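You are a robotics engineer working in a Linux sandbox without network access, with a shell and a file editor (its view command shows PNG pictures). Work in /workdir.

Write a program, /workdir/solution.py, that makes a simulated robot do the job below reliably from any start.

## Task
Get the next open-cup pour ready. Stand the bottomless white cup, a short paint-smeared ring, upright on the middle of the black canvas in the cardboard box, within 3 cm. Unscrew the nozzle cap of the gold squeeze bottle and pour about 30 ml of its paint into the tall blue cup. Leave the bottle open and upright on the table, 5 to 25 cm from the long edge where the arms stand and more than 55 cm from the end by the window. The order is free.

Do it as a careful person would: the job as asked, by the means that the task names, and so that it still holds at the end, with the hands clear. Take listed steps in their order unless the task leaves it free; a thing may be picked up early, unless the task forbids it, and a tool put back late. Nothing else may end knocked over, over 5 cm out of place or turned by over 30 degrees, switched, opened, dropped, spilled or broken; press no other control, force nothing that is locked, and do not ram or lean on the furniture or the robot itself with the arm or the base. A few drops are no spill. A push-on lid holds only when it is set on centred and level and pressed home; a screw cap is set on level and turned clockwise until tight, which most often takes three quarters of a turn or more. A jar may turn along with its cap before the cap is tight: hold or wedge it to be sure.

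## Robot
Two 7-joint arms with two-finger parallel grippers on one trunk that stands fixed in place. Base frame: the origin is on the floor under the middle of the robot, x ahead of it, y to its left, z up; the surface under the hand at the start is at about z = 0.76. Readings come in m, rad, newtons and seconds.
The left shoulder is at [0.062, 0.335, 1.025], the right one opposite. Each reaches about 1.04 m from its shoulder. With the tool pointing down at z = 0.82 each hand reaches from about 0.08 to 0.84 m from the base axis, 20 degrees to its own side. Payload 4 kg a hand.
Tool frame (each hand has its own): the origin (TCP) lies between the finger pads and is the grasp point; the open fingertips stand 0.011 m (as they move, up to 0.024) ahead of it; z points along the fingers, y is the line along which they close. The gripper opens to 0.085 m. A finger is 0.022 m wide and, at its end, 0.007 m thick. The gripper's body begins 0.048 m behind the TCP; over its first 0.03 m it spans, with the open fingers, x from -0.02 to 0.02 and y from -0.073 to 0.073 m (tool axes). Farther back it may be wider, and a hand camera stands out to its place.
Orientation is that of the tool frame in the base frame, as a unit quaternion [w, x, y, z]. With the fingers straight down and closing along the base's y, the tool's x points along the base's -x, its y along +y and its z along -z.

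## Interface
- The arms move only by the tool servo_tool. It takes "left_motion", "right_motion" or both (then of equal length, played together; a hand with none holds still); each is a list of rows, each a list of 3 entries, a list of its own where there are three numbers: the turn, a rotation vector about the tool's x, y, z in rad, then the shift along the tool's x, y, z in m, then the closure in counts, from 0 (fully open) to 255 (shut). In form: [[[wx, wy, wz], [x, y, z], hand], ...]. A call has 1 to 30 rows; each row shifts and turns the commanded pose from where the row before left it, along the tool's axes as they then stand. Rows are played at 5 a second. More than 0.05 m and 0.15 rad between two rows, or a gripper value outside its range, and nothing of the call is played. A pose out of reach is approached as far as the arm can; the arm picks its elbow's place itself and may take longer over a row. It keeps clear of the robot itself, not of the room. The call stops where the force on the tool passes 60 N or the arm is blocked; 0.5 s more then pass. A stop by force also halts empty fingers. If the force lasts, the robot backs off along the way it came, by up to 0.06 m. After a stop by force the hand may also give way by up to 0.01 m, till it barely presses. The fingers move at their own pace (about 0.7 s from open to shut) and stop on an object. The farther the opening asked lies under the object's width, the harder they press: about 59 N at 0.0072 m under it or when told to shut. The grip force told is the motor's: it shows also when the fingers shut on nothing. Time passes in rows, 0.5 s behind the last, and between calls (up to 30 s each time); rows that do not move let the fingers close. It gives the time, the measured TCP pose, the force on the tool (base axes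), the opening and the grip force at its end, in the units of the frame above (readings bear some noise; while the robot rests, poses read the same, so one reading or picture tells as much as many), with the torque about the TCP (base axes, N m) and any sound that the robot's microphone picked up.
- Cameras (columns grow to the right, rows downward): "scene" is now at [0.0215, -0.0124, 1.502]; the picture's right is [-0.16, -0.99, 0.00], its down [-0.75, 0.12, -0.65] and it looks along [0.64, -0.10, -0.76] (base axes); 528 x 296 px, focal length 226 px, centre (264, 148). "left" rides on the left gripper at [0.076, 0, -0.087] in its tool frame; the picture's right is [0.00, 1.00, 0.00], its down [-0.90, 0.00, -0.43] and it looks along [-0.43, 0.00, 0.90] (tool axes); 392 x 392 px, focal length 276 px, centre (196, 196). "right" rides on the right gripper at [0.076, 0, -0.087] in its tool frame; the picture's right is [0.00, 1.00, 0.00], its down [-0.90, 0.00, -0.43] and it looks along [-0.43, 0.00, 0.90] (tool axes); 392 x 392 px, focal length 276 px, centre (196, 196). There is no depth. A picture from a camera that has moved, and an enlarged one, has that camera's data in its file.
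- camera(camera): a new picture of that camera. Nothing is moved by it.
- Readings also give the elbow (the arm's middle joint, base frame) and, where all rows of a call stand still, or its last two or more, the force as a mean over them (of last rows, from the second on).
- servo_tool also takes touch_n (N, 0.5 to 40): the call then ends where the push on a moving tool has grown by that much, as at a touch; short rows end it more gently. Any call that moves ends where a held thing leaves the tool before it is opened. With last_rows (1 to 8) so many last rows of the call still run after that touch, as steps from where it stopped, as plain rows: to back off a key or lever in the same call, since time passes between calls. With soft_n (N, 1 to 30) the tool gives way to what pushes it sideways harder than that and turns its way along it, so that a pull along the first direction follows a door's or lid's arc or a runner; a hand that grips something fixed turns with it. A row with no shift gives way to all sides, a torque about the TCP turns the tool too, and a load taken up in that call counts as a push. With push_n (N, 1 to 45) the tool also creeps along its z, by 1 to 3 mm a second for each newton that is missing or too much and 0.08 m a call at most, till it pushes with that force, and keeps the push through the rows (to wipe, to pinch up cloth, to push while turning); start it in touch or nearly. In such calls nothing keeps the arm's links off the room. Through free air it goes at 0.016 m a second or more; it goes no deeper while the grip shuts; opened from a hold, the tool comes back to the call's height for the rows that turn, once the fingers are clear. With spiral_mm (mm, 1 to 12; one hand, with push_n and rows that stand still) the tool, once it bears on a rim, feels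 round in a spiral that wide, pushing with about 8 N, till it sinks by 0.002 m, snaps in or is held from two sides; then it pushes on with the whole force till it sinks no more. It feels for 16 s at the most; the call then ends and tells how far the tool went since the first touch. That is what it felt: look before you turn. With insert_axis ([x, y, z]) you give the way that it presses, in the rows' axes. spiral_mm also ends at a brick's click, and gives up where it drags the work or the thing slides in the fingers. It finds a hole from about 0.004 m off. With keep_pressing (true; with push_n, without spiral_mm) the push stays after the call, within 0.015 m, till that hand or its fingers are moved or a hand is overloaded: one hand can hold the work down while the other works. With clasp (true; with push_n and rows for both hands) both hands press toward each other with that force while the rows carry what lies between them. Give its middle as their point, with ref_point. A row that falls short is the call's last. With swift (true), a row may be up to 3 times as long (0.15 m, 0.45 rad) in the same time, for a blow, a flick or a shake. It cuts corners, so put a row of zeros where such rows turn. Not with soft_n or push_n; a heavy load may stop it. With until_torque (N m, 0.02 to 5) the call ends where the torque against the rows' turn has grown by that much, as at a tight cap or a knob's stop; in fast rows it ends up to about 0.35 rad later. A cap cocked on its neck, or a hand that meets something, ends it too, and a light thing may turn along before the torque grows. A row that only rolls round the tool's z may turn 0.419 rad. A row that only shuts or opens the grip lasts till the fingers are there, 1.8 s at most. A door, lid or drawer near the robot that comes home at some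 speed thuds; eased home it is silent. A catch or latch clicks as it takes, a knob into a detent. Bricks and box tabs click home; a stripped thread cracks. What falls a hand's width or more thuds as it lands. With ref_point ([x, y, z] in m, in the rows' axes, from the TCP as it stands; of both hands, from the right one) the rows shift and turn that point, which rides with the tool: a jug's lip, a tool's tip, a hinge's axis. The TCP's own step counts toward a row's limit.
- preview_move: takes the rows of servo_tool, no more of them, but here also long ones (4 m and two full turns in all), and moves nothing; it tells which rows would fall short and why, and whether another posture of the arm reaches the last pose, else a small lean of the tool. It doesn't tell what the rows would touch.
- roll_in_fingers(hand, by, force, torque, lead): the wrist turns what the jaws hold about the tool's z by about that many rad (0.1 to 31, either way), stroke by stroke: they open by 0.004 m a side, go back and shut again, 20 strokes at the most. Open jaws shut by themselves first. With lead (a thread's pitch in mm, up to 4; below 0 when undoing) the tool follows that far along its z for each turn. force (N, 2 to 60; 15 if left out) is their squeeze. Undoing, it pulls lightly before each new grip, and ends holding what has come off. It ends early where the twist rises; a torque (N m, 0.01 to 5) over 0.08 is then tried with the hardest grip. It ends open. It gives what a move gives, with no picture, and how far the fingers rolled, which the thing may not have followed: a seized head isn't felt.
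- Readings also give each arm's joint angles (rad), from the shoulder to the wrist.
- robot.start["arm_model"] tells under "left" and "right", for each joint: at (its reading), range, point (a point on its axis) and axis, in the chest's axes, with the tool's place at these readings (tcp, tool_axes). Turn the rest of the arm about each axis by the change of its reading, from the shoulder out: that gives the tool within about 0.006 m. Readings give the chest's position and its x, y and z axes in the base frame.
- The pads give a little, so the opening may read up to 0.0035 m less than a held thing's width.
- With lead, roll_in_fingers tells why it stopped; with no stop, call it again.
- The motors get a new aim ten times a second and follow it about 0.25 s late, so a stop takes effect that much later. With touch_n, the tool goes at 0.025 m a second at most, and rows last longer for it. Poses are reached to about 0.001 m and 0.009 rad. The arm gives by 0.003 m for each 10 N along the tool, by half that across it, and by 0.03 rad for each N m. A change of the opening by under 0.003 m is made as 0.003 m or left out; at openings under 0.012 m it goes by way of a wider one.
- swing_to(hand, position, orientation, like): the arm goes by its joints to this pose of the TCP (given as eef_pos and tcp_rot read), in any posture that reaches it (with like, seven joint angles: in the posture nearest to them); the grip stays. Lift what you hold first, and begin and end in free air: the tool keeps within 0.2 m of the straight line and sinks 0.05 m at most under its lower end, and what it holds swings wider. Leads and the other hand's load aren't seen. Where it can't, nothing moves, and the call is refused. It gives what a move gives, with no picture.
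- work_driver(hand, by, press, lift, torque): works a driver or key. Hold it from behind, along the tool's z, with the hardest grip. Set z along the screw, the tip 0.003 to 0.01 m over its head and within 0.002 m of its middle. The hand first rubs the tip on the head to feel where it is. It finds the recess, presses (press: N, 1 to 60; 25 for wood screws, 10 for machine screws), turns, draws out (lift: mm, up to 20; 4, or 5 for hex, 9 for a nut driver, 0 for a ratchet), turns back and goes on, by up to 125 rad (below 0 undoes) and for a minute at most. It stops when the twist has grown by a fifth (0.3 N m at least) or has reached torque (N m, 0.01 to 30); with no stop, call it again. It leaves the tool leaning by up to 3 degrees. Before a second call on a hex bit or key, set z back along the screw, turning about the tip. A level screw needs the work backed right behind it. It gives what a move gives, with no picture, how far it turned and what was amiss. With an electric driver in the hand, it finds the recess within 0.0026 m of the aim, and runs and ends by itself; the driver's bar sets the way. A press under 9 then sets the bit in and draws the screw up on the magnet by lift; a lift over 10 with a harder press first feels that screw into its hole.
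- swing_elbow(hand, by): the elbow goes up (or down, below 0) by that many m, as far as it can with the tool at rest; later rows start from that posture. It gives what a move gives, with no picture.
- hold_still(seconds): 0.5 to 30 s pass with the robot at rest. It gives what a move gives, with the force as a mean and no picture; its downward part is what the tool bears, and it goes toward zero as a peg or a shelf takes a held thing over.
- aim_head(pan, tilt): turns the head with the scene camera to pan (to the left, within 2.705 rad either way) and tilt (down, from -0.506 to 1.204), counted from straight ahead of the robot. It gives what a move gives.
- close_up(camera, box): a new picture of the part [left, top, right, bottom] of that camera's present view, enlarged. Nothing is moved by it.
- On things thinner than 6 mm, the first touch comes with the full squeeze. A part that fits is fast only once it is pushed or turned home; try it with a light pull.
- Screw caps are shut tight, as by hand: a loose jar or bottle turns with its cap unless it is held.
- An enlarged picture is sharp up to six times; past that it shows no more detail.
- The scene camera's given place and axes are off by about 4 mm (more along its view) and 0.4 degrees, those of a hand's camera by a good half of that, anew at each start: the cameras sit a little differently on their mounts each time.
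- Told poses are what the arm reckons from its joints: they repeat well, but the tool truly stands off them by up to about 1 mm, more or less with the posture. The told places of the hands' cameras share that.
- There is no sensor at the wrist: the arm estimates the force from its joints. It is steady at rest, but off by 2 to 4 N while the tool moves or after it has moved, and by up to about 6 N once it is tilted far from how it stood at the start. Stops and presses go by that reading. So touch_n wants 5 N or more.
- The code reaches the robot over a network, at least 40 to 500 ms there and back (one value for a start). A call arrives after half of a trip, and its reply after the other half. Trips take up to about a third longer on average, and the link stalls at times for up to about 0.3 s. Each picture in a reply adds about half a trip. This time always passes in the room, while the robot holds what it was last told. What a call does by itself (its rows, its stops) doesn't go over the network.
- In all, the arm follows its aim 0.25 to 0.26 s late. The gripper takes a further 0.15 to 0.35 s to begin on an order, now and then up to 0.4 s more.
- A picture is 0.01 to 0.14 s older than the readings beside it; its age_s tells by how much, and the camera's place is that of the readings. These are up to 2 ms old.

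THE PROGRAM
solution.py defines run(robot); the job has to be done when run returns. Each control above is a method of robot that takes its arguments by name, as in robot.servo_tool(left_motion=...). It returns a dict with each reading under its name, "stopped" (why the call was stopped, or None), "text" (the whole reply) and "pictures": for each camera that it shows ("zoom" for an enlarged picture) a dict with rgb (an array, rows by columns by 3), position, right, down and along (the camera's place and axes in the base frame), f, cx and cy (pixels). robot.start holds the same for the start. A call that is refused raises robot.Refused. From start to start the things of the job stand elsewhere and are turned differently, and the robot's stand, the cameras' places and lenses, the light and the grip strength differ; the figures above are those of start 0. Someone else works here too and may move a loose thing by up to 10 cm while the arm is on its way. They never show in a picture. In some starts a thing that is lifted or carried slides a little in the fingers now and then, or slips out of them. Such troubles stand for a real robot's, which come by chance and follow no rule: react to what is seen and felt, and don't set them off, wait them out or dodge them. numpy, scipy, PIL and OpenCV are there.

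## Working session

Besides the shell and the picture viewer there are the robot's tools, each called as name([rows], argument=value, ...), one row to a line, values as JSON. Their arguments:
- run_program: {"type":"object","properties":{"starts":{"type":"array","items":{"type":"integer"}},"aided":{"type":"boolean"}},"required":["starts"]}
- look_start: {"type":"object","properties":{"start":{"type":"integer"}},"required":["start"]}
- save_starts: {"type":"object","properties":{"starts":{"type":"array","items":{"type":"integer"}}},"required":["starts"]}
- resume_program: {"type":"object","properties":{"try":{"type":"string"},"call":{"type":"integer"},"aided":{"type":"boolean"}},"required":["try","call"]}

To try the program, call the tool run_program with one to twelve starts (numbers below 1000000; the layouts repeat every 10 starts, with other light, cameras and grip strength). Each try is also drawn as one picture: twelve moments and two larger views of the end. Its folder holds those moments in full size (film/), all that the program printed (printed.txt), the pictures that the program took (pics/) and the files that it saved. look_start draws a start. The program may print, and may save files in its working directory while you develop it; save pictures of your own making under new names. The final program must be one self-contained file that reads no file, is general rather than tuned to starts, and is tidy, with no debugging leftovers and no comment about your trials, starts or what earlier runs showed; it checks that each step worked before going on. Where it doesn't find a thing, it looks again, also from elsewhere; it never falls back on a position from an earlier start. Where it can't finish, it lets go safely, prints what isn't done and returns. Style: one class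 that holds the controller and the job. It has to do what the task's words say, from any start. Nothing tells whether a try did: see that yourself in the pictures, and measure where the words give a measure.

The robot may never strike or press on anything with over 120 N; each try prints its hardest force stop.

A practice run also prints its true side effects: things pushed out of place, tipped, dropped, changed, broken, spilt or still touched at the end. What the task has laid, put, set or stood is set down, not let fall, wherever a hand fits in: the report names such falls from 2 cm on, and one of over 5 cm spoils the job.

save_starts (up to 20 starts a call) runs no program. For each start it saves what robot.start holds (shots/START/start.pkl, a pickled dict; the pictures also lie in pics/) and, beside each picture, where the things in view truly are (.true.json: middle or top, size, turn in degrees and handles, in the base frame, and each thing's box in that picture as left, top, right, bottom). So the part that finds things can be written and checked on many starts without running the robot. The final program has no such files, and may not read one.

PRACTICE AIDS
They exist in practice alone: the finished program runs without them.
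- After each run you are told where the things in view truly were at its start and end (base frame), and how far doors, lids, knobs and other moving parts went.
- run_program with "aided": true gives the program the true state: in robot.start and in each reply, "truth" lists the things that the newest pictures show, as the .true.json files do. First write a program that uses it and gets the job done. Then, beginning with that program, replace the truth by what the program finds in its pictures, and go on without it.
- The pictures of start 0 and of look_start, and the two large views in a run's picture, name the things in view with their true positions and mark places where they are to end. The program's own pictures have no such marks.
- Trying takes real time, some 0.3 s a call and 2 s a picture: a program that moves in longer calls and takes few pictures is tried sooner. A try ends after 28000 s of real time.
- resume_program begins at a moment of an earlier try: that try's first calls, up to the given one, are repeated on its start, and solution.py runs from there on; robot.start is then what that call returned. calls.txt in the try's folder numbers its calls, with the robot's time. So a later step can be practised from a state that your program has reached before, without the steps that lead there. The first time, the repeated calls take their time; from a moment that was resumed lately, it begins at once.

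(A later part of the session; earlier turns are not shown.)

View /tmp/m.png

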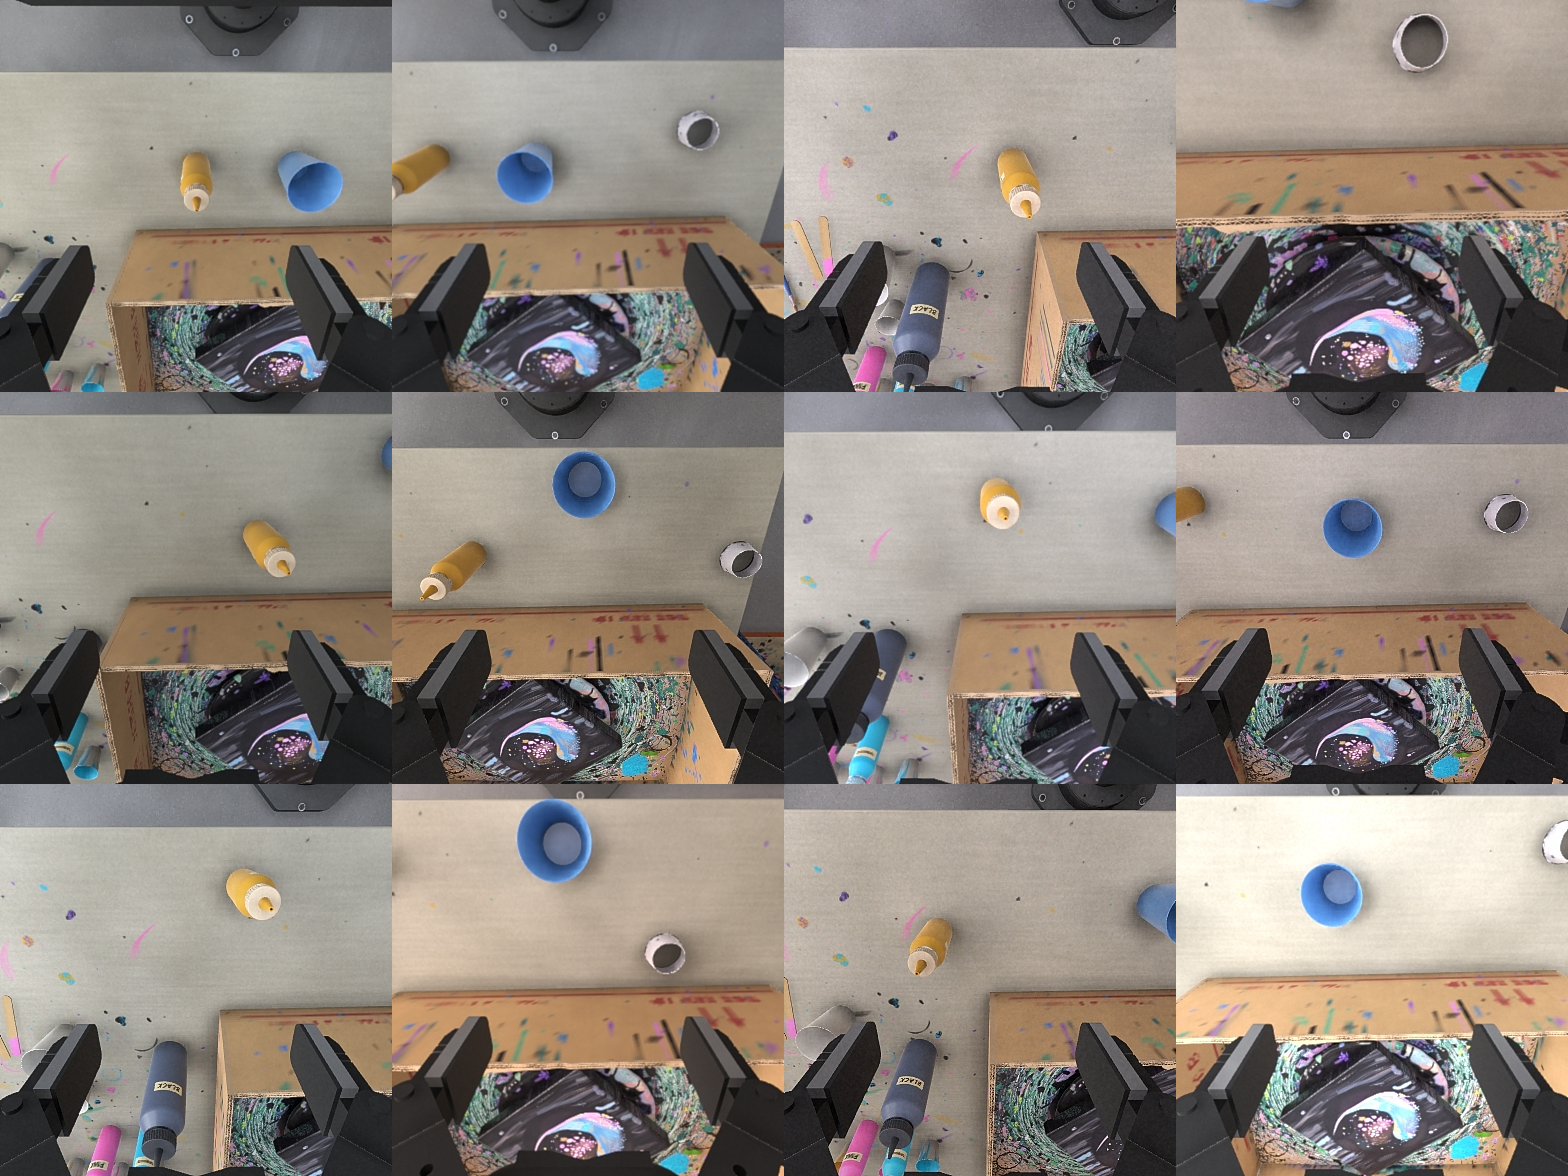

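```bash
mkdir -p /workdir/dev; cd /workdir/dev; cat > kin.py <<'E'
import numpy as np, pickle
from scipy.spatial.transform import Rotation as Rot
def rotv(v): return Rot.from_rotvec(v).as_matrix()
def axrot(a,t):
    K=np.array([[0,-a[2],a[1]],[a[2],0,-a[0]],[-a[1],a[0],0]])
    return np.eye(3)+np.sin(t)*K+(1-np.cos(t))*K@K
class Arm:
    def __init__(s,start,hand):
        m=start['arm_model'][hand]
        C=np.array(start['chest axes']).T; c=np.array(start['chest position'])
        s.at=np.array(m['at']); s.ax=np.array(m['axis'])@C.T; s.ax/=np.linalg.norm(s.ax,axis=1)[:,None]
        s.pt=np.array(m['point'])@C.T+c; s.tcp=C@np.array(m['tcp'])+c; s.R=C@np.array(m['tool_axes']).T
        s.lo,s.hi=np.array(m['range']).T
    def fk(s,q):
        R=np.eye(3);t=np.zeros(3);P=[];A=[]
        for i in range(7):
            P.append(R@s.pt[i]+t);A.append(R@s.ax[i])
            r=axrot(s.ax[i],q[i]-s.at[i])
            t=R@(s.pt[i]-r@s.pt[i])+t;R=R@r
        return R@s.tcp+t,R@s.R,np.array(P),np.array(A)
    def ik(s,p,R,q0,n=60):
        q=np.array(q0,float)
        for _ in range(n):
            t,r,P,A=s.fk(q)
            e=np.r_[p-t,0.3*Rot.from_matrix(R@r.T).as_rotvec()]
            if np.linalg.norm(e)<3e-4: return q
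            J=np.vstack([np.cross(A,t-P).T,0.3*A.T])
            d=J.T@np.linalg.solve(J@J.T+1e-4*np.eye(6),e)
            d*=min(1,0.4/np.abs(d).max())
            q=np.clip(q+d,s.lo+0.02,s.hi-0.02)
        return None
def frame(az,pitch):
    z=np.array([np.cos(az)*np.cos(pitch),np.sin(az)*np.cos(pitch),-np.sin(pitch)])
    x=np.array([np.cos(az)*np.sin(pitch),np.sin(az)*np.sin(pitch),np.cos(pitch)])
    return np.column_stack([x,np.cross(z,x),z])
if __name__=='__main__':
    np.set_printoptions(precision=3,suppress=True,linewidth=200)
    s0=pickle.load(open('../shots/0/start.pkl','rb'))
    L=Arm(s0,'left');Rr=Arm(s0,'right')
    for i in range(10):
        s=pickle.load(open(f'../shots/{i}/start.pkl','rb'))
        print(s['left_joint angles'],L.fk(s['left_joint angles'])[0]-s['left_eef_pos'],s['right_joint angles'],Rr.fk(s['right_joint angles'])[0]-s['right_eef_pos'],s['left_tcp_rot'],s['right_tcp_rot'])
    print(L.fk(np.zeros(7)));print(Rr.fk(np.zeros(7)))
    for c in [(0.967,-0.003),(0.918,-0.053),(0.868,0.047)]:
        az=np.arctan2(c[1]-0.335,c[0]-0.062)
        for pit in (55,50,45,40,37,35,30):
            q=L.ik(np.array([*c,0.875]),frame(az,np.radians(pit)),[0.35,1.1,0,0.8,0,0.5,0])
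            print(c,pit,q, None if q is None else L.fk(q)[2][[3,5]].ravel())
E
python3 kin.py
```

```text
[0.454, 0.117, -0.171, 1.262, 0.021, 1.763, 2.52] [0. 0. 0.] [0.541, 0.03, 0.014, 1.354, -0.002, 1.758, 2.615] [-0. -0.  0.] [0.0, 0.0, 1.0, 0.0] [-0.001, 0.0, 1.0, 0.0]
[0.644, 0.789, -0.01, 0.559, 0.007, 1.792, 2.492] [-0. -0. -0.] [-0.045, 0.098, 0.541, 1.489, -0.051, 1.569, -2.557] [-0.  0.  0.] [0.001, 0.0, 1.0, 0.0] [0.0, 0.0, 1.0, 0.0]
[0.588, 0.12, -0.014, 1.236, 0.002, 1.785, 2.539] [ 0.  0. -0.] [-0.374, 0.213, -0.902, 1.297, 0.168, 1.709, 2.649] [0. 0. 0.] [0.0, 0.0, 1.0, 0.0] [0.0, 0.0, 1.0, 0.0]
[0.572, 0.188, -0.112, 1.187, 0.021, 1.768, 2.463] [-0.  0.  0.] [2.145, -0.503, 1.257, 1.518, 0.487, 1.765, 2.313] [-0. -0. -0.] [0.0, 0.0, 1.0, 0.0] [0.002, 0.001, 1.0, 0.001]
[0.578, 0.478, -0.138, 0.916, 0.065, 1.751, 2.452] [-0.  0. -0.] [0.759, 0.218, 1.203, 1.433, -0.202, 1.627, -2.719] [-0.    -0.001  0.   ] [0.001, 0.0, 1.0, -0.001] [0.0, 0.0, 1.0, 0.0]
[0.848, 0.489, -0.073, 0.735, 0.037, 1.918, 2.239] [ 0.  0. -0.] [-0.335, -0.023, -0.038, 1.475, 0.002, 1.693, -2.845] [-0.001 -0.     0.   ] [0.0, -0.001, 1.0, -0.001] [-0.002, 0.0, 1.0, -0.001]
[0.419, 0.164, -0.272, 1.272, 0.044, 1.712, 2.459] [ 0. -0. -0.] [-0.091, 0.215, -0.604, 1.306, 0.122, 1.656, 2.651] [-0. -0.  0.] [0.0, 0.0, 1.0, 0.0] [0.001, 0.0, 1.0, 0.001]
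[-0.159, 0.127, -0.529, 1.342, 0.066, 1.691, 2.784] [-0. -0. -0.] [0.702, 0.232, -0.005, 1.241, 0.002, 1.67, 2.435] [-0. -0. -0.] [0.0, 0.0, 1.0, 0.001] [-0.001, 0.0, 1.0, 0.0]
[0.34, 0.377, -0.342, 1.169, 0.124, 1.616, 2.487] [0. 0. 0.] [0.48, -0.016, -0.007, 1.424, 0.0, 1.735, 2.653] [ 0. -0. -0.] [-0.001, 0.001, 1.0, 0.0] [0.0, 0.0, 1.0, 0.0]
[0.6, 0.778, -0.127, 0.586, 0.093, 1.78, 2.47] [ 0.    -0.     0.001] [1.915, -0.609, 1.264, 1.585, 0.586, 1.731, 2.534] [-0.  0.  0.] [0.0, 0.0, 1.0, 0.001] [0.001, 0.001, 1.0, 0.0]
(array([0.06 , 0.328, 2.069]), array([[-1., -0., -0.],
       [ 0., -1., -0.],
       [-0., -0.,  1.]]), array([[0.06 , 0.33 , 0.896],
       [0.06 , 0.335, 1.025],
       [0.06 , 0.342, 1.235],
       [0.06 , 0.335, 1.446],
       [0.06 , 0.329, 1.654],
       [0.06 , 0.329, 1.76 ],
       [0.06 , 0.328, 1.927]]), array([[ 0.,  0., -1.],
       [ 0.,  1.,  0.],
       [ 0., -0.,  1.],
       [ 0.,  1.,  0.],
       [-0., -0.,  1.],
       [ 0.,  1.,  0.],
       [-0., -0.,  1.]]))
(array([ 0.06 , -0.329,  2.07 ]), array([[-1., -0.,  0.],
       [ 0., -1.,  0.],
       [ 0.,  0.,  1.]]), array([[ 0.06 , -0.33 ,  0.896],
       [ 0.06 , -0.335,  1.025],
       [ 0.06 , -0.342,  1.235],
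       [ 0.06 , -0.336,  1.446],
       [ 0.06 , -0.329,  1.654],
       [ 0.06 , -0.329,  1.76 ],
       [ 0.06 , -0.329,  1.928]]), array([[ 0.,  0.,  1.],
       [ 0.,  1.,  0.],
       [-0., -0., -1.],
       [ 0.,  1.,  0.],
       [-0.,  0., -1.],
       [ 0.,  1., -0.],
       [-0., -0., -1.]]))
(0.967, -0.003) 55 None None
(0.967, -0.003) 50 None None
(0.967, -0.003) 45 None None
(0.967, -0.003) 40 [ 0.348  1.408 -0.001  0.223 -0.011  0.638  0.016] [0.452 0.193 1.093 0.745 0.08  1.074]
(0.967, -0.003) 37 [ 0.346  1.344 -0.007  0.413 -0.008  0.46   0.018] [0.447 0.196 1.119 0.735 0.084 1.061]
(0.967, -0.003) 35 [ 0.345  1.321 -0.01   0.495 -0.006  0.365  0.019] [0.445 0.197 1.129 0.73  0.086 1.053]
(0.967, -0.003) 30 [ 0.343  1.29  -0.018  0.644 -0.     0.16   0.02 ] [0.443 0.199 1.141 0.716 0.091 1.03 ]
(0.918, -0.053) 55 None None
(0.918, -0.053) 50 None None
(0.918, -0.053) 45 [ 0.414  1.324 -0.009  0.354 -0.     0.678  0.012] [0.436 0.17  1.127 0.719 0.038 1.094]
(0.918, -0.053) 40 [ 0.412  1.251 -0.014  0.588  0.004  0.43   0.012] [0.428 0.175 1.157 0.702 0.045 1.074]
(0.918, -0.053) 37 [ 0.411  1.228 -0.016  0.685  0.006  0.304  0.012] [0.425 0.177 1.166 0.693 0.049 1.061]
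(0.918, -0.053) 35 [ 0.41   1.217 -0.017  0.738  0.007  0.226  0.012] [0.424 0.177 1.17  0.687 0.052 1.053]
(0.918, -0.053) 30 [ 0.408  1.205 -0.02   0.847  0.01   0.042  0.011] [0.423 0.179 1.175 0.674 0.058 1.03 ]
(0.868, 0.047) 55 [ 0.331  1.105 -0.006  0.74  -0.002  0.685  0.012] [0.417 0.213 1.214 0.701 0.107 1.129]
(0.868, 0.047) 50 [ 0.329  1.057 -0.009  0.904 -0.001  0.483  0.013] [0.409 0.216 1.232 0.681 0.114 1.112]
(0.868, 0.047) 45 [ 0.327  1.028 -0.012  1.036  0.001  0.293  0.013] [0.403 0.219 1.242 0.662 0.121 1.094]
(0.868, 0.047) 40 [ 0.325  1.013 -0.015  1.143  0.005  0.113  0.012] [0.4   0.221 1.247 0.645 0.127 1.074]
(0.868, 0.047) 37 [ 0.324  1.011 -0.017  1.198  0.006  0.008  0.011] [0.4   0.222 1.248 0.635 0.13  1.061]
(0.868, 0.047) 35 [ 0.323  1.012 -0.017  1.231  0.007 -0.061  0.011] [0.4   0.222 1.248 0.629 0.133 1.053]
(0.868, 0.047) 30 [ 0.322  1.021 -0.018  1.303  0.01  -0.23   0.009] [0.402 0.221 1.245 0.616 0.137 1.03 ]
```

```bash
cd /workdir/dev; cat > base.py <<'E'
import numpy as np, cv2, pickle, math
from scipy.spatial.transform import Rotation as Rot
np.set_printoptions(precision=4,suppress=True,linewidth=200)
def frame(az,pitch):
    z=np.array([np.cos(az)*np.cos(pitch),np.sin(az)*np.cos(pitch),-np.sin(pitch)])
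    x=np.array([np.cos(az)*np.sin(pitch),np.sin(az)*np.sin(pitch),np.cos(pitch)])
    return np.column_stack([x,np.cross(z,x),z])
def quat(R):
    q=Rot.from_matrix(R).as_quat(); return [float(q[3]),float(q[0]),float(q[1]),float(q[2])]
rad=np.radians
class B:
    def __init__(s,robot):
        s.r=robot; s.s=robot.start; s.cl={'left':0,'right':0}; s.n=0; s.truth={}
        s.upd(robot.start)
    def upd(s,r):
        if 'left_eef_pos' in r: s.s=r
        for t in r.get('truth',[]) or []:
            if isinstance(t,dict): s.truth[t['name']]=t
        return r
    def pose(s,h):
        w,x,y,z=s.s[h+'_tcp_rot']; return np.array(s.s[h+'_eef_pos']),Rot.from_quat([x,y,z,w]).as_matrix()
    def rows(s,h,p,R,v=0.04,w=0.14):
        p0,R0=s.pose(h); rv=Rot.from_matrix(R0.T@R).as_rotvec()
        n=max(1,math.ceil(np.linalg.norm(p-p0)/v),math.ceil(np.linalg.norm(rv)/w))
        rows=[];Rk=R0
        for k in range(n):
            rows.append([list(map(float,rv/n)),list(map(float,Rk.T@(p-p0)/n)),s.cl[h]])
            Rk=Rk@Rot.from_rotvec(rv/n).as_matrix()
        return rows
    def go(s,h,p,R=None,v=0.04,w=0.14,**k):
        if R is None: R=s.pose(h)[1]
        p=np.array(p,float)
        rows=s.rows(h,p,R,v,w)
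        for i in range(0,len(rows),30):
            r=s.upd(s.r.servo_tool(**{h+'_motion':rows[i:i+30]},**k))
            if r['stopped']: break
        p1,R1=s.pose(h)
        print('go',h,p,'err',p1-p,round(float(Rot.from_matrix(R1.T@R).magnitude()),4),r['stopped'],'q',r[h+'_joint angles'],'F',r[h+'_force'],'t',r['clock'],list(r['pictures']))
        return r
    def swing(s,h,p,R,like=None):
        k={} if like is None else {'like':list(map(float,like))}
        r=s.upd(s.r.swing_to(hand=h,position=list(map(float,p)),orientation=quat(R),**k))
        print('swing',h,p,s.pose(h)[0]-p,r['stopped'],r[h+'_joint angles'],r['clock']); return r
    def grip(s,h,c,n=1):
        s.cl[h]=int(c)
        r=s.upd(s.r.servo_tool(**{h+'_motion':[[[0,0,0],[0,0,0],int(c)]]*n}))
        print('grip',h,c,r[h+'_opening'],r[h+'_grip_force'],r[h+'_force'],r['stopped'],r['clock']); return r
    def keep(s,name,pic):
        pickle.dump({'pic':pic,'s':{k:v for k,v in s.s.items() if k!='pictures'},'truth':dict(s.truth)},open(f'{name}.pkl','wb'))
        cv2.imwrite(f'{name}.png',pic['rgb'][:,:,::-1])
    def cam(s,c,name):
        r=s.upd(s.r.camera(camera=c)); s.keep(name,r['pictures'][c]); return r['pictures'][c]
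    def zoom(s,c,box,name):
        r=s.upd(s.r.close_up(camera=c,box=[int(b) for b in box])); s.keep(name,r['pictures']['zoom']); return r['pictures']['zoom']
def proj(pic,P):
    d=np.asarray(P)-pic['position']; z=d@pic['along']
    return np.stack([pic['cx']+pic['f']*(d@pic['right'])/z,pic['cy']+pic['f']*(d@pic['down'])/z],-1)
E
cat base.py - > ../solution.py <<'E'
def run(robot):
    b=B(robot)
    print(type(robot.start.get('truth')), robot.start.get('truth'))
    ring=np.array([0.386,0.329,0.78]); bot=np.array([0.437,-0.163,0.86]); cup=np.array([0.44,0.029,0.815])
    r=b.upd(robot.aim_head(pan=0.0,tilt=0.9)); print(r['text']); print(r.keys(), list(r['pictures']))
    R=frame(rad(90),0)
    b.swing('right',np.array([0.437,-0.40,1.1]),R,like=[-0.8,0.9,0,1.8,1.5,1.5,-1.5])
    r=b.go('right',[0.437,-0.33,0.84],R); print(r['text'])
    p=b.cam('right','bot_side')
    u=proj(p,bot); print(u)
    z=b.zoom('right',[u[0]-110,max(0,u[1]-110),u[0]+110,max(0,u[1]-110)+220],'bot_side_z'); print({k:(v if k!='rgb' else v.shape) for k,v in z.items()})
    b.go('right',[0.437,-0.30,0.87],R)
    p=b.cam('right','bot_side2')
    u=proj(p,[0.437,-0.163,0.92]); z=b.zoom('right',[u[0]-50,max(0,u[1]-50),u[0]+50,max(0,u[1]-50)+100],'cap_side_z')
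    R=frame(rad(-60),rad(35))
    b.swing('left',np.array([0.33,0.42,1.1]),R)
    b.go('left',ring-0.08*R[:,2]+[0,0,0.02],R)
    p=b.cam('left','ring_side'); u=proj(p,ring); b.zoom('left',[u[0]-80,u[1]-80,u[0]+80,u[1]+80],'ring_z')
    p=b.cam('scene','scene1')
    for nm,P in (('ring',ring),('cup',cup)):
        u=proj(p,P); z=b.zoom('scene',[u[0]-44,u[1]-25,u[0]+44,u[1]+25],'scene_'+nm); print({k:(v if k!='rgb' else v.shape) for k,v in z.items()})
    for c in (30,60,100,150,200,255,0): b.grip('left',c)
    b.go('left',[0.33,0.42,1.15],R)
    R=frame(rad(-20),rad(35))
    b.go('left',[0.85,0.07,1.1],R)
    b.cam('left','canvas1')
    b.cam('scene','scene2')
E
```

```text
(no output)
```

run_program(starts=[0], aided=true)

```text
start 0: the program ran to its end; ended at 51 s after 26 calls; force stops 0; side effects: none; picture: runs/002_start0/film.png
truly, at the start (base frame, m): bottomless plastic cup middle [0.386, 0.329, 0.779], turned -85.0 degrees; wet black canvas middle [0.918, 0.047, 0.827], turned -48.0 degrees; gold paint bottle middle [0.437, -0.163, 0.839], turned 24.0 degrees; blue rinsing cup middle [0.44, 0.029, 0.815], turned -139.0 degrees; table front edge top [0.405, -0.15, 0.76], turned -90.0 degrees; gold paint bottle nozzle cap middle [0.437, -0.163, 0.928], turned 24.0 degrees
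truly, at the end (base frame, m): bottomless plastic cup middle [0.392, 0.427, 0.779], turned -90.0 degrees; wet black canvas middle [0.918, 0.047, 0.827], turned -48.0 degrees; gold paint bottle middle [0.437, -0.163, 0.839], turned 24.0 degrees; blue rinsing cup middle [0.44, 0.029, 0.815], turned -139.0 degrees; table front edge top [0.405, -0.15, 0.76], turned -90.0 degrees; gold paint bottle nozzle cap middle [0.437, -0.163, 0.928], turned 24.0 degrees; cardboard splash box middle [0.897, 0.075, 0.871], turned -90.0 degrees; paint spinner middle [0.9, 0.05, 0.795], turned to -0.0 degrees (shut 0.0, open 360.0); black paint bottle middle [0.7, -0.502, 0.864], turned -105.0 degrees; black paint bottle nozzle cap middle [0.7, -0.502, 0.978], turned -105.0 degrees; white mixing cup middle [0.65, -0.61, 0.808], turned -90.0 degrees
truly, parts that move: paint spinner turns from 0 (shut) to 360 (open) degrees: -0 at the start, -0 to -0 on the way, -0 at the end
.1
left_joint angles: [0.454, 0.117, -0.171, 1.262, 0.021, 1.763, 2.52]
left_elbow: [0.1058, 0.3143, 1.443]
right_eef_pos: [0.4362, -0.3309, 0.8398]
right_tcp_rot: [-0.5, 0.5, 0.5, 0.5]
right_force: [1.0, -0.1, 0.3]
right_ft_torque: [-0.24, 0.28, 0.54]
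right_opening: 0.0852
right_grip_force: 0.1
right_joint angles: [-1.121, 1.468, -0.716, 1.567, 2.735, -1.356, -0.696]
right_elbow: [0.236, -0.709, 1.072]
right joints allow a turn about the tool's z of: [2.967, -4.014]
chest position: [-0.0001, -0.0001, 1.0248]
chest axes: [[1.0, 0.0001, 0.0], [-0.0001, 1.0, 0.0], [0.0, 0.0, 1.0]]
head pan, tilt: [-0.002, 0.902]
[196.4327 130.6235]
{'position': array([ 0.4368, -0.4163,  0.9159]), 'right': array([ 1.    ,  0.0003, -0.0016]), 'down': array([-0.0013, -0.4351, -0.9004]), 'along': array([-0.001 ,  0.9003, -0.4351]), 'f': 491.1, 'cx': 196.0, 'cy': 313.6, 'age_s': 0.049, 'rgb': (392, 392, 3)}
go right [ 0.437 -0.3    0.87 ] err [-0.0002  0.001   0.0003] 0.0063 None q [-1.1, 1.401, -0.747, 1.676, 2.676, -1.276, -0.693] F [-0.4, 0.1, 1.0] t 21.5 []
swing left [0.33 0.42 1.1 ] [ 0.     -0.0001 -0.0001] None [1.086, -1.096, 1.152, 1.967, 0.147, 1.206, 1.082] 27.6
go left [0.3532 0.3858 0.8459] err [-0.0009 -0.0005  0.    ] 0.0055 None q [1.265, -1.403, 1.784, 2.311, 0.681, 0.661, 1.183] F [-2.0, 1.6, 1.3] t 30.0 []
{'position': array([ 0.0201, -0.0001,  1.4987]), 'right': array([-0.0014, -1.    ,  0.    ]), 'down': array([-0.7847,  0.0011, -0.6199]), 'along': array([ 0.6199, -0.0008, -0.7847]), 'f': 1341.0, 'cx': 826.4, 'cy': -118.4, 'age_s': 0.049, 'rgb': (296, 528, 3)}
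{'position': array([ 0.0201, -0.0001,  1.4987]), 'right': array([-0.0014, -1.    ,  0.    ]), 'down': array([-0.7847,  0.0011, -0.6199]), 'along': array([ 0.6199, -0.0008, -0.7847]), 'f': 1341.0, 'cx': 317.3, 'cy': -5.9, 'age_s': 0.034, 'rgb': (296, 528, 3)}
grip left 30 0.0751 0.0 [-2.1, 1.6, 1.4] None 33.7
grip left 60 0.0653 0.1 [-2.1, 1.7, 1.3] None 35.2
grip left 100 0.0524 0.0 [-2.2, 1.7, 1.4] None 36.6
grip left 150 0.0352 0.1 [-2.1, 1.8, 1.2] None 38.0
grip left 200 0.0184 0.0 [-2.2, 1.7, 1.3] None 39.5
grip left 255 0.0 42.7 [-2.3, 1.6, 1.4] None 41.1
grip left 0 0.0852 0.1 [-2.1, 1.7, 1.2] None 42.9
go left [0.33 0.42 1.15] err [-0.0011  0.001   0.0006] 0.008 None q [1.077, -1.031, 1.073, 1.855, 0.084, 1.297, 1.038] F [-3.7, 2.2, -0.1] t 45.4 []
go left [0.85 0.07 1.1 ] err [ 0.0002 -0.001   0.0032] 0.0099 None q [3.06, -0.798, 2.368, 1.105, 0.935, 0.515, -0.511] F [-2.3, 1.1, 1.4] t 50.0 []
```

```bash
cd /workdir/runs/002_start0; ls . pics film; cat calls.txt | cut -c1-200; head -c 5000 printed.txt; cat > /workdir/dev/mont.py <<'E'
import sys,cv2,numpy as np
def mont(fs,cols,out='/tmp/m.png',size=None):
    ims=[cv2.imread(f) if isinstance(f,str) else f for f in fs]
    if size: ims=[cv2.resize(i,None,fx=size/max(i.shape[:2]),fy=size/max(i.shape[:2]),interpolation=cv2.INTER_AREA) for i in ims]
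    h=max(i.shape[0] for i in ims);w=max(i.shape[1] for i in ims)
    rows=(len(ims)+cols-1)//cols
    M=np.zeros((rows*h,cols*w,3),np.uint8)
    for k,i in enumerate(ims):
        y,x=k//cols*h,k%cols*w; M[y:y+i.shape[0],x:x+i.shape[1]]=i
        if isinstance(fs[k],str): cv2.putText(M,fs[k].split('/')[-1][:-4],(x+3,y+12),0,0.4,(0,0,255),1)
    cv2.imwrite(out,M)
if __name__=='__main__':
    a=sys.argv[1].split(':'); mont(sys.argv[2:],int(a[0]),size=int(a[1]) if len(a)>1 else None)
E
python3 /workdir/dev/mont.py 3 bot_side.png bot_side_z.png cap_side_z.png ring_side.png scene_cup.png scene1.png canvas1.png scene2.png bot_side2.png
```

```text
.:
bot_side.pkl
bot_side.png
bot_side2.pkl
bot_side2.png
bot_side_z.pkl
bot_side_z.png
calls.txt
canvas1.pkl
canvas1.png
cap_side_z.pkl
cap_side_z.png
film
film.png
pics
printed.txt
ring_side.pkl
ring_side.png
ring_z.pkl
ring_z.png
scene1.pkl
scene1.png
scene2.pkl
scene2.png
scene_cup.pkl
scene_cup.png
scene_ring.pkl
scene_ring.png
solution.py

film:
00_0s.png
01_17s.png
02_22s.png
03_22s.png
04_28s.png
05_31s.png
06_37s.png
07_43s.png
08_50s.png
09_50s.png
10_51s.png
11_51s.png

pics:
000_left.json
000_left.png
000_right.json
000_right.png
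000_scene.json
000_scene.png
005_right.json
005_right.png
006_zoom.json
006_zoom.png
008_right.json
008_right.png
009_zoom.json
009_zoom.png
014_left.json
014_left.png
015_zoom.json
015_zoom.png
016_scene.json
016_scene.png
017_zoom.json
017_zoom.png
018_zoom.json
018_zoom.png
031_left.json
031_left.png
032_scene.json
032_scene.png
1 1.3 s aim_head
2 16.9 s swing_to
3 19.3 s servo_tool
4 19.6 s camera
5 20.1 s close_up
6 21.5 s servo_tool
7 21.8 s camera
8 22.3 s close_up
9 27.6 s swing_to
10 30.0 s servo_tool
11 30.3 s camera
12 30.8 s close_up
13 31.3 s camera
14 31.8 s close_up
15 32.3 s close_up
16 33.7 s servo_tool
17 35.2 s servo_tool
18 36.6 s servo_tool
19 38.0 s servo_tool
20 39.5 s servo_tool
21 41.1 s servo_tool
22 42.9 s servo_tool
23 45.4 s servo_tool
24 50.0 s servo_tool
25 50.3 s camera
26 50.8 s camera
<class 'list'> [{'name': 'bottomless plastic cup', 'centre': [0.386, 0.329, 0.779], 'size': [0.067, 0.067, 0.039], 'yaw': -85.0, 'tilt': 0, 'foot_top_z': [0.76, 0.799]}, {'name': 'wet black canvas', 'centre': [0.918, 0.047, 0.827], 'size': [0.305, 0.305, 0.044], 'yaw': -48.0, 'tilt': 0, 'foot_top_z': [0.805, 0.849]}, {'name': 'gold paint bottle', 'centre': [0.437, -0.163, 0.839], 'size': [0.052, 0.052, 0.158], 'yaw': 24.0, 'tilt': 0, 'foot_top_z': [0.76, 0.918]}, {'name': 'blue rinsing cup', 'centre': [0.44, 0.029, 0.815], 'size': [0.089, 0.087, 0.11], 'yaw': -139.0, 'tilt': 0, 'foot_top_z': [0.76, 0.87]}, {'name': 'table front edge', 'top': [0.405, -0.15, 0.76], 'size': [1.24, 0.25], 'yaw': -90.0}, {'name': 'gold paint bottle nozzle cap', 'centre': [0.437, -0.163, 0.928], 'size': [0.037, 0.037, 0.046], 'yaw': 24.0, 'tilt': 0, 'foot_top_z': [0.905, 0.951]}]
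clock: 1.3
left_eef_pos: [0.3529, 0.1288, 1.1938]
left_tcp_rot: [0.0, 0.0, 1.0, 0.0]
left_force: [0.0, 0.1, -0.1]
left_ft_torque: [-0.01, 0.0, -0.01]
left_opening: 0.0852
left_grip_force: 0.1
left_joint angles: [0.454, 0.117, -0.171, 1.262, 0.021, 1.763, 2.52]
left_elbow: [0.1058, 0.3143, 1.443]
right_eef_pos: [0.3369, -0.1664, 1.1942]
right_tcp_rot: [-0.001, -0.001, 1.0, 0.0]
right_force: [0.9, 0.9, -0.2]
right_ft_torque: [-0.17, 0.1, 0.0]
right_opening: 0.0852
right_grip_force: 0.0
right_joint angles: [0.541, 0.03, 0.014, 1.354, -0.002, 1.758, 2.615]
right_elbow: [0.074, -0.328, 1.4448]
chest position: [-0.0001, -0.0001, 1.0248]
chest axes: [[1.0, 0.0, 0.0], [0.0, 1.0, 0.0], [0.0, 0.0, 1.0]]
head pan, tilt: [-0.002, 0.902]
dict_keys(['stopped', 'text', 'clock', 'left_eef_pos', 'left_tcp_rot', 'left_force', 'left_ft_torque', 'left_opening', 'left_grip_force', 'left_joint angles', 'left_elbow', 'right_eef_pos', 'right_tcp_rot', 'right_force', 'right_ft_torque', 'right_opening', 'right_grip_force', 'right_joint angles', 'right_elbow', 'chest position', 'chest axes', 'head pan, tilt', 'truth', 'pictures']) []
swing right [ 0.437 -0.4    1.1  ] [ 0.0003 -0.0001 -0.0001] None [-1.325, 1.126, -1.096, 1.487, 2.632, -1.616, -1.187] 16.9
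go right [ 0.437 -0.33   0.84 ] err [-0.0008 -0.0009 -0.0002] 0.0 None q [-1.121, 1.468, -0.716, 1.567, 2.735, -1.356, -0.696] F [1.0, -0.1, 0.3] t 19.3 []
clock: 19.3
left_eef_pos: [0.353, 0.1288, 1.1939]
left_tcp_rot: [0.001, 0.0, 1.0, 0.0]
left_force: [-2.2, -0.2, -1.4]
left_ft_torque: [0.04, -0.22, -0.06]
left_opening: 0.0852
left_grip_force: 0.1
left_joint angles: [0.454, 0.117, -0.171, 1.262, 0.021, 1.763, 2.52]
left_elbow: [0.1058, 0.3143, 1.443]
right_eef_pos: [0.4362, -0.3309, 0.8398]
right_tcp_rot: [-0.5, 0.5, 0.5, 0.5]
right_force: [1.0, -0.1, 0.3]
right_ft_torque: [-0.24, 0.28, 0.54]
right_opening: 0.0852
right_grip_force: 0.1
right_joint angles: [-1.121, 1.468, -0.716, 1.567, 2.735, -1.356, -0.696]
right_elbow: [0.236, -0.709, 1.072]
right joints allow a turn about the tool's z of: [2.967, -4.014]
chest position: [-0.0001, -0.0001, 1.0248]
chest axes: [[1.0, 0.0001, 0.0], [-0.0001, 1.0, 0.0], [0.0, 0.0, 1.0]]
head pan, tilt: [-0.002, 0.902]
[196.4327 130.6235]
{'position': array([ 0.4368, -0.4163,  0.9159]), 'right': array([ 1.    ,  0.0003, -0.0016]), 'down': array([-0.0013, -0.4351, -0.9004]), 'along': array([-0.001 ,  0.9003, -0.4351]), 'f': 491.1, 'cx': 196.0, 'cy': 313.6, 'age_s': 0.049, 'rgb': (392, 392, 3)}
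go right [ 0.437 -0.3    0.87 ] err [-0.0002  0.001   0.0003] 0.0063 None q [-1.1, 1.401, -0.747, 1.676, 2.676, -1.276, -0.693] F [-0.4, 0.1, 1.0] t 21.5 []
swing left [0.33 0.42 1.1 ] [ 0.     -0.0001 -0.0001] None [1.086, -1.096, 1.152, 1.967, 0.147, 1.206, 1.082] 27.6
go left [0.3532 0.3858 0.8459] err [-0.0009 -0.0005  0.    ] 0.0055 None q [1.265, -1.403, 1.784, 2.311, 0.681, 0.661, 1.183] F [-2.0, 1.6, 1.3] t 30.0 []
{'position': array([ 0.0201, -0.0001,  1.4987]), 'right': array([-0.0014, -1.    ,  0.    ]), 'down': array([-0.7847,  0.0011, -0.6199]), 'along': array([ 0.6199, -0.0008, -0.7847]), 'f': 1341.0, 'cx': 826.4, 'cy': -118.4, 'age_s': 0.049, 'rgb': (296, 528, 3)}
{'position': array([ 0.0201, -0.0001,  1.4987]), 'right': array([-0.0014, -1.    ,  0.    ]), 'down': array([-0.7847,  0.0011, -0.6199]), 'along': array([ 0.6199, -0.0008, -0.7847]), 'f': 1341.0, 'cx': 317.3, 'cy': -5.9, 'age_s': 0.034, 'rgb': (296, 528, 3)}
grip left 30 0.0751 0.0 [-2.1, 1.6, 1.4] None 33.7
grip left 60 0.0653 0.1 [-2.1, 1.7, 1.3] None 35.2
grip left 100 0.0524 0.0 [-2.2, 1.7, 1.4] None 36.6
grip left 150 0.0352 0.1 [-2.1, 1.8, 1.2] None 38.0
grip left 200 0.0184 0.0 [-2.2, 1.7, 1.3] None 39.5
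grip left 255 0.0 42.7 [-2.3, 1.6, 1.4] None 41.1
grip left 0 0.0852 0.1 [-2.1, 1.7, 1.2] None 42.9
go left [0.33 0.42 1.15] err [-0.0011  0.001   0.0006] 0.008 None q [1.077, -1.031, 1.073, 1.855, 0.084, 1.297, 1.038] F [-3.7, 2.2, -0.1] t 45.4 []
go left [0.85 0.07 1.1 ] err [ 0.0002 -0.001   0.0032] 0.0099 None q [3.06, -0.798, 2.368, 1.105, 0.935, 0.515, -0.511] F [-2.3, 1.1, 1.4] t 50.0 []
```

View /tmp/m.png

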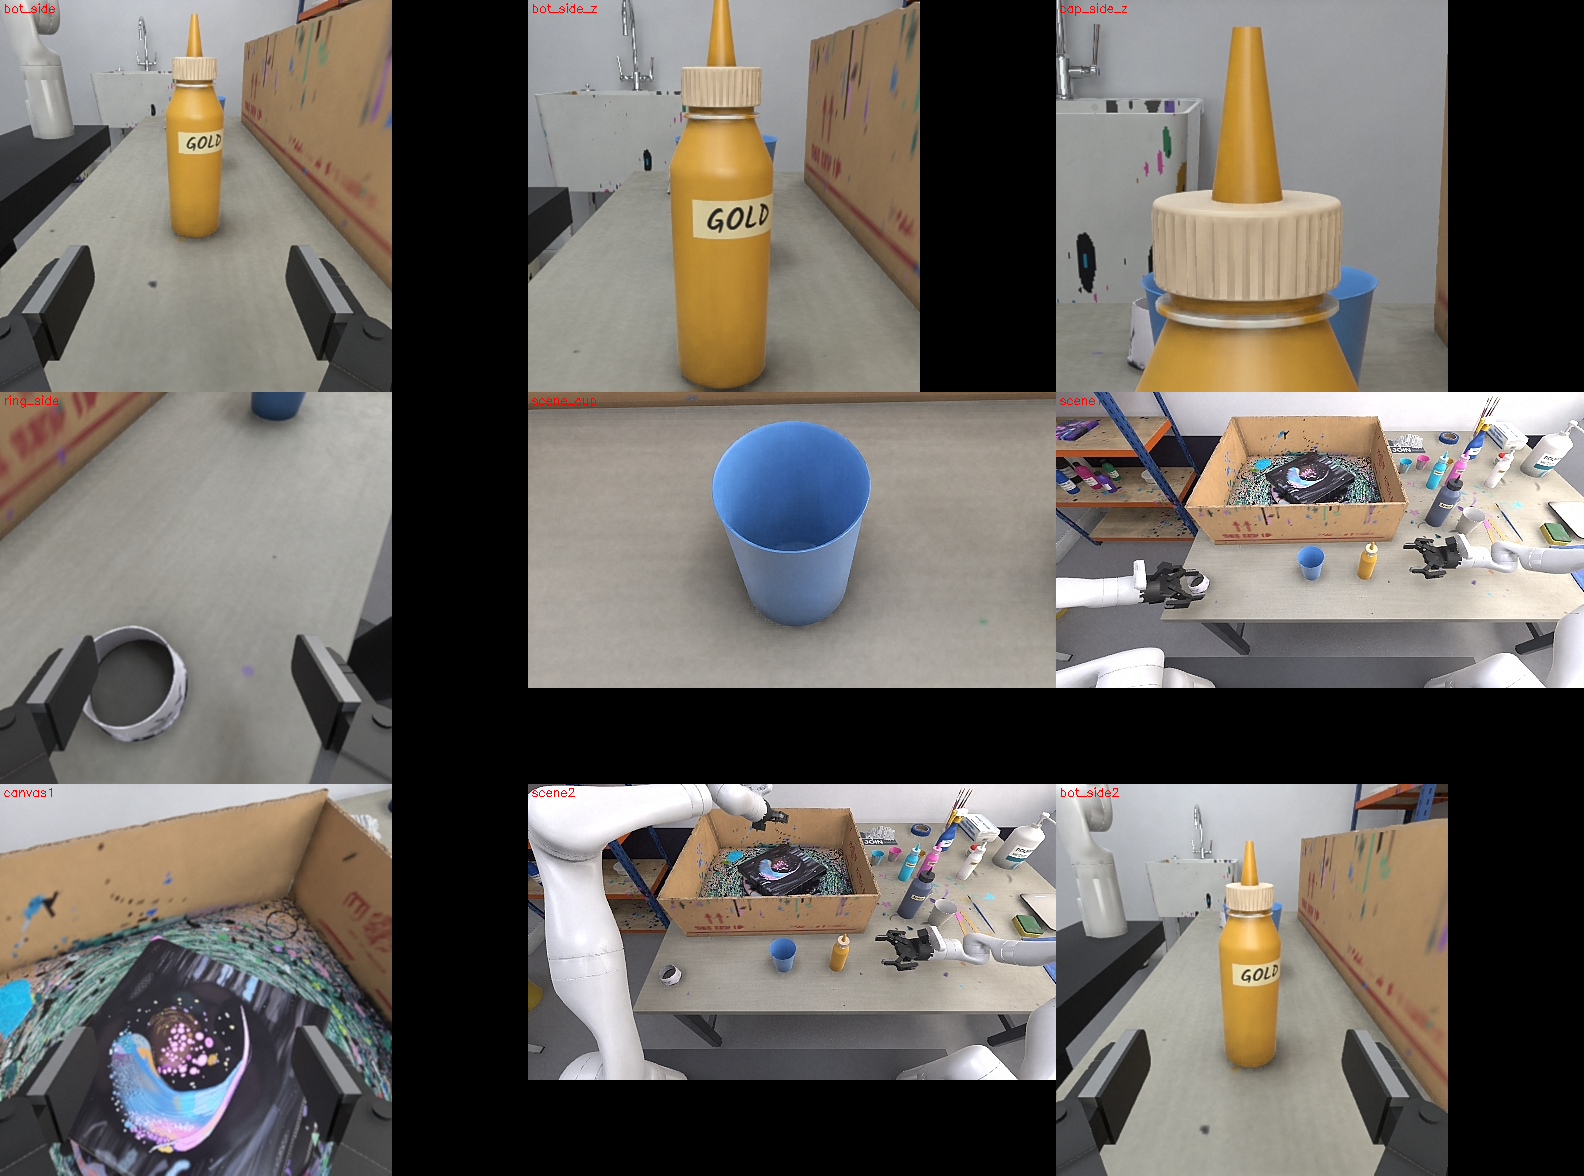

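```bash
cd /workdir/runs/002_start0; python3 - <<'E'
import pickle,numpy as np,cv2
np.set_printoptions(precision=4,suppress=True)
def ray(p,u,v): return p['along']+(u-p['cx'])/p['f']*p['right']+(v-p['cy'])/p['f']*p['down']
p=pickle.load(open('cap_side_z.pkl','rb'))['pic']
for nm,u,v in [('tipL',177,28),('tipR',205,28),('nozbaseL',157,201),('nozbaseR',227,201),('captopL',96,208),('captopR',286,208),('capbotL',98,285),('capbotR',284,285),('flL',99,305),('flR',282,305),('shL',108,325),('shR',273,325),('sh2L',82,390),('sh2R',301,390)]:
    d=ray(p,u,v); t=(-0.163-p['position'][1])/d[1]; print(nm,p['position']+t*d)
p=pickle.load(open('bot_side_z.pkl','rb'))['pic']
for nm,u,v in [('shL',143,172),('shR',245,172),('botL',150,370),('botR',237,370)]:
    d=ray(p,u,v); t=(-0.163-p['position'][1])/d[1]; print(nm,p['position']+t*d)
p=pickle.load(open('scene1.pkl','rb'))['pic']
for u,v in [(106,227),(400,227),(138,140)]:
    d=ray(p,u,v); t=(0.76-p['position'][2])/d[2]; print(p['position']+t*d)
cv2.imwrite('/tmp/a.png',cv2.resize(p['rgb'][:,:,::-1],None,fx=3,fy=3,interpolation=cv2.INTER_CUBIC))
E
```

```text
tipL [ 0.4329 -0.163   0.9495]
tipR [ 0.438  -0.163   0.9495]
nozbaseL [ 0.4286 -0.163   0.9193]
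nozbaseR [ 0.4423 -0.163   0.9193]
captopL [ 0.4166 -0.163   0.918 ]
captopR [ 0.4539 -0.163   0.9179]
capbotL [ 0.4164 -0.163   0.9031]
capbotR [ 0.454  -0.163   0.9031]
flL [ 0.4164 -0.163   0.8991]
flR [ 0.4537 -0.163   0.899 ]
shL [ 0.4181 -0.163   0.895 ]
shR [ 0.452 -0.163  0.895]
sh2L [ 0.4121 -0.163   0.8813]
sh2R [ 0.4583 -0.163   0.8812]
shL [ 0.41   -0.163   0.8726]
shR [ 0.4613 -0.163   0.8725]
botL [ 0.4086 -0.163   0.7555]
botR [ 0.4613 -0.163   0.7555]
[0.2763 0.5144 0.76  ]
[ 0.275  -0.4435  0.76  ]
[0.648  0.5378 0.76  ]
```

View /workdir/runs/002_start0/film.png

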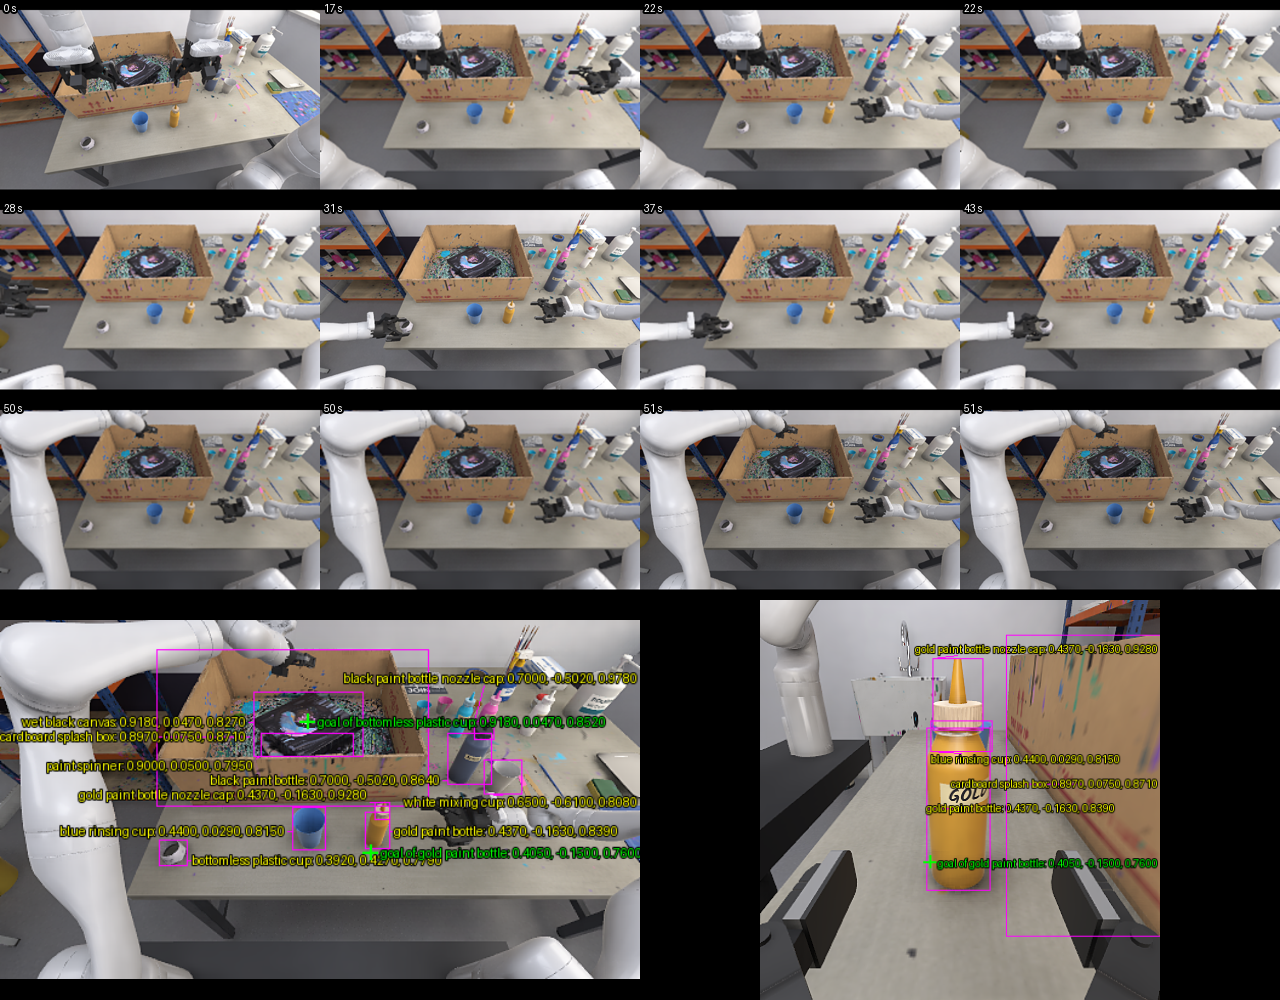

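```bash
cd /workdir/dev; cat base.py - > ../solution.py <<'E'
def run(robot):
    b=B(robot)
    T=lambda n: np.array(b.truth[n]['centre'])
    b.upd(robot.aim_head(pan=0.0,tilt=0.95))
    R=frame(rad(90),0)
    bot=T('gold paint bottle')
    b.swing('right',np.array([bot[0],bot[1]-0.2,1.1]),R,like=[-1.3,1.1,-1.1,1.5,2.6,-1.6,-1.2])
    b.go('right',[bot[0],bot[1]-0.12,0.835],R)
    b.cam('right','pre'); bot=T('gold paint bottle'); print(b.truth)
    b.go('right',[bot[0],bot[1]-0.12,0.835],R)
    b.go('right',[bot[0],bot[1],0.835],R,v=0.02)
    for c in (90,100,106,112,118,124): b.grip('right',c)
    b.cam('right','held')
    D=frame(rad(90),rad(90))
    b.swing('left',[bot[0],bot[1],1.1],D)
    b.go('left',[bot[0],bot[1],1.0],D)
    b.cam('left','cap_top'); cap=T('gold paint bottle nozzle cap'); print(cap)
    b.grip('left',80)
    b.go('left',[cap[0],cap[1],0.927],D,v=0.015)
    b.cam('right','on_cap'); b.cam('left','on_cap_l')
    for k in range(3):
        r=b.upd(robot.roll_in_fingers(hand='left',by=-12,force=30,torque=1.5,lead=-3)); print(r['text'])
        b.cam('right',f'roll{k}'); print(b.truth['gold paint bottle nozzle cap'],b.truth['gold paint bottle'])
        if r['left_opening']<0.039: break
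E
```

```text
(no output)
```

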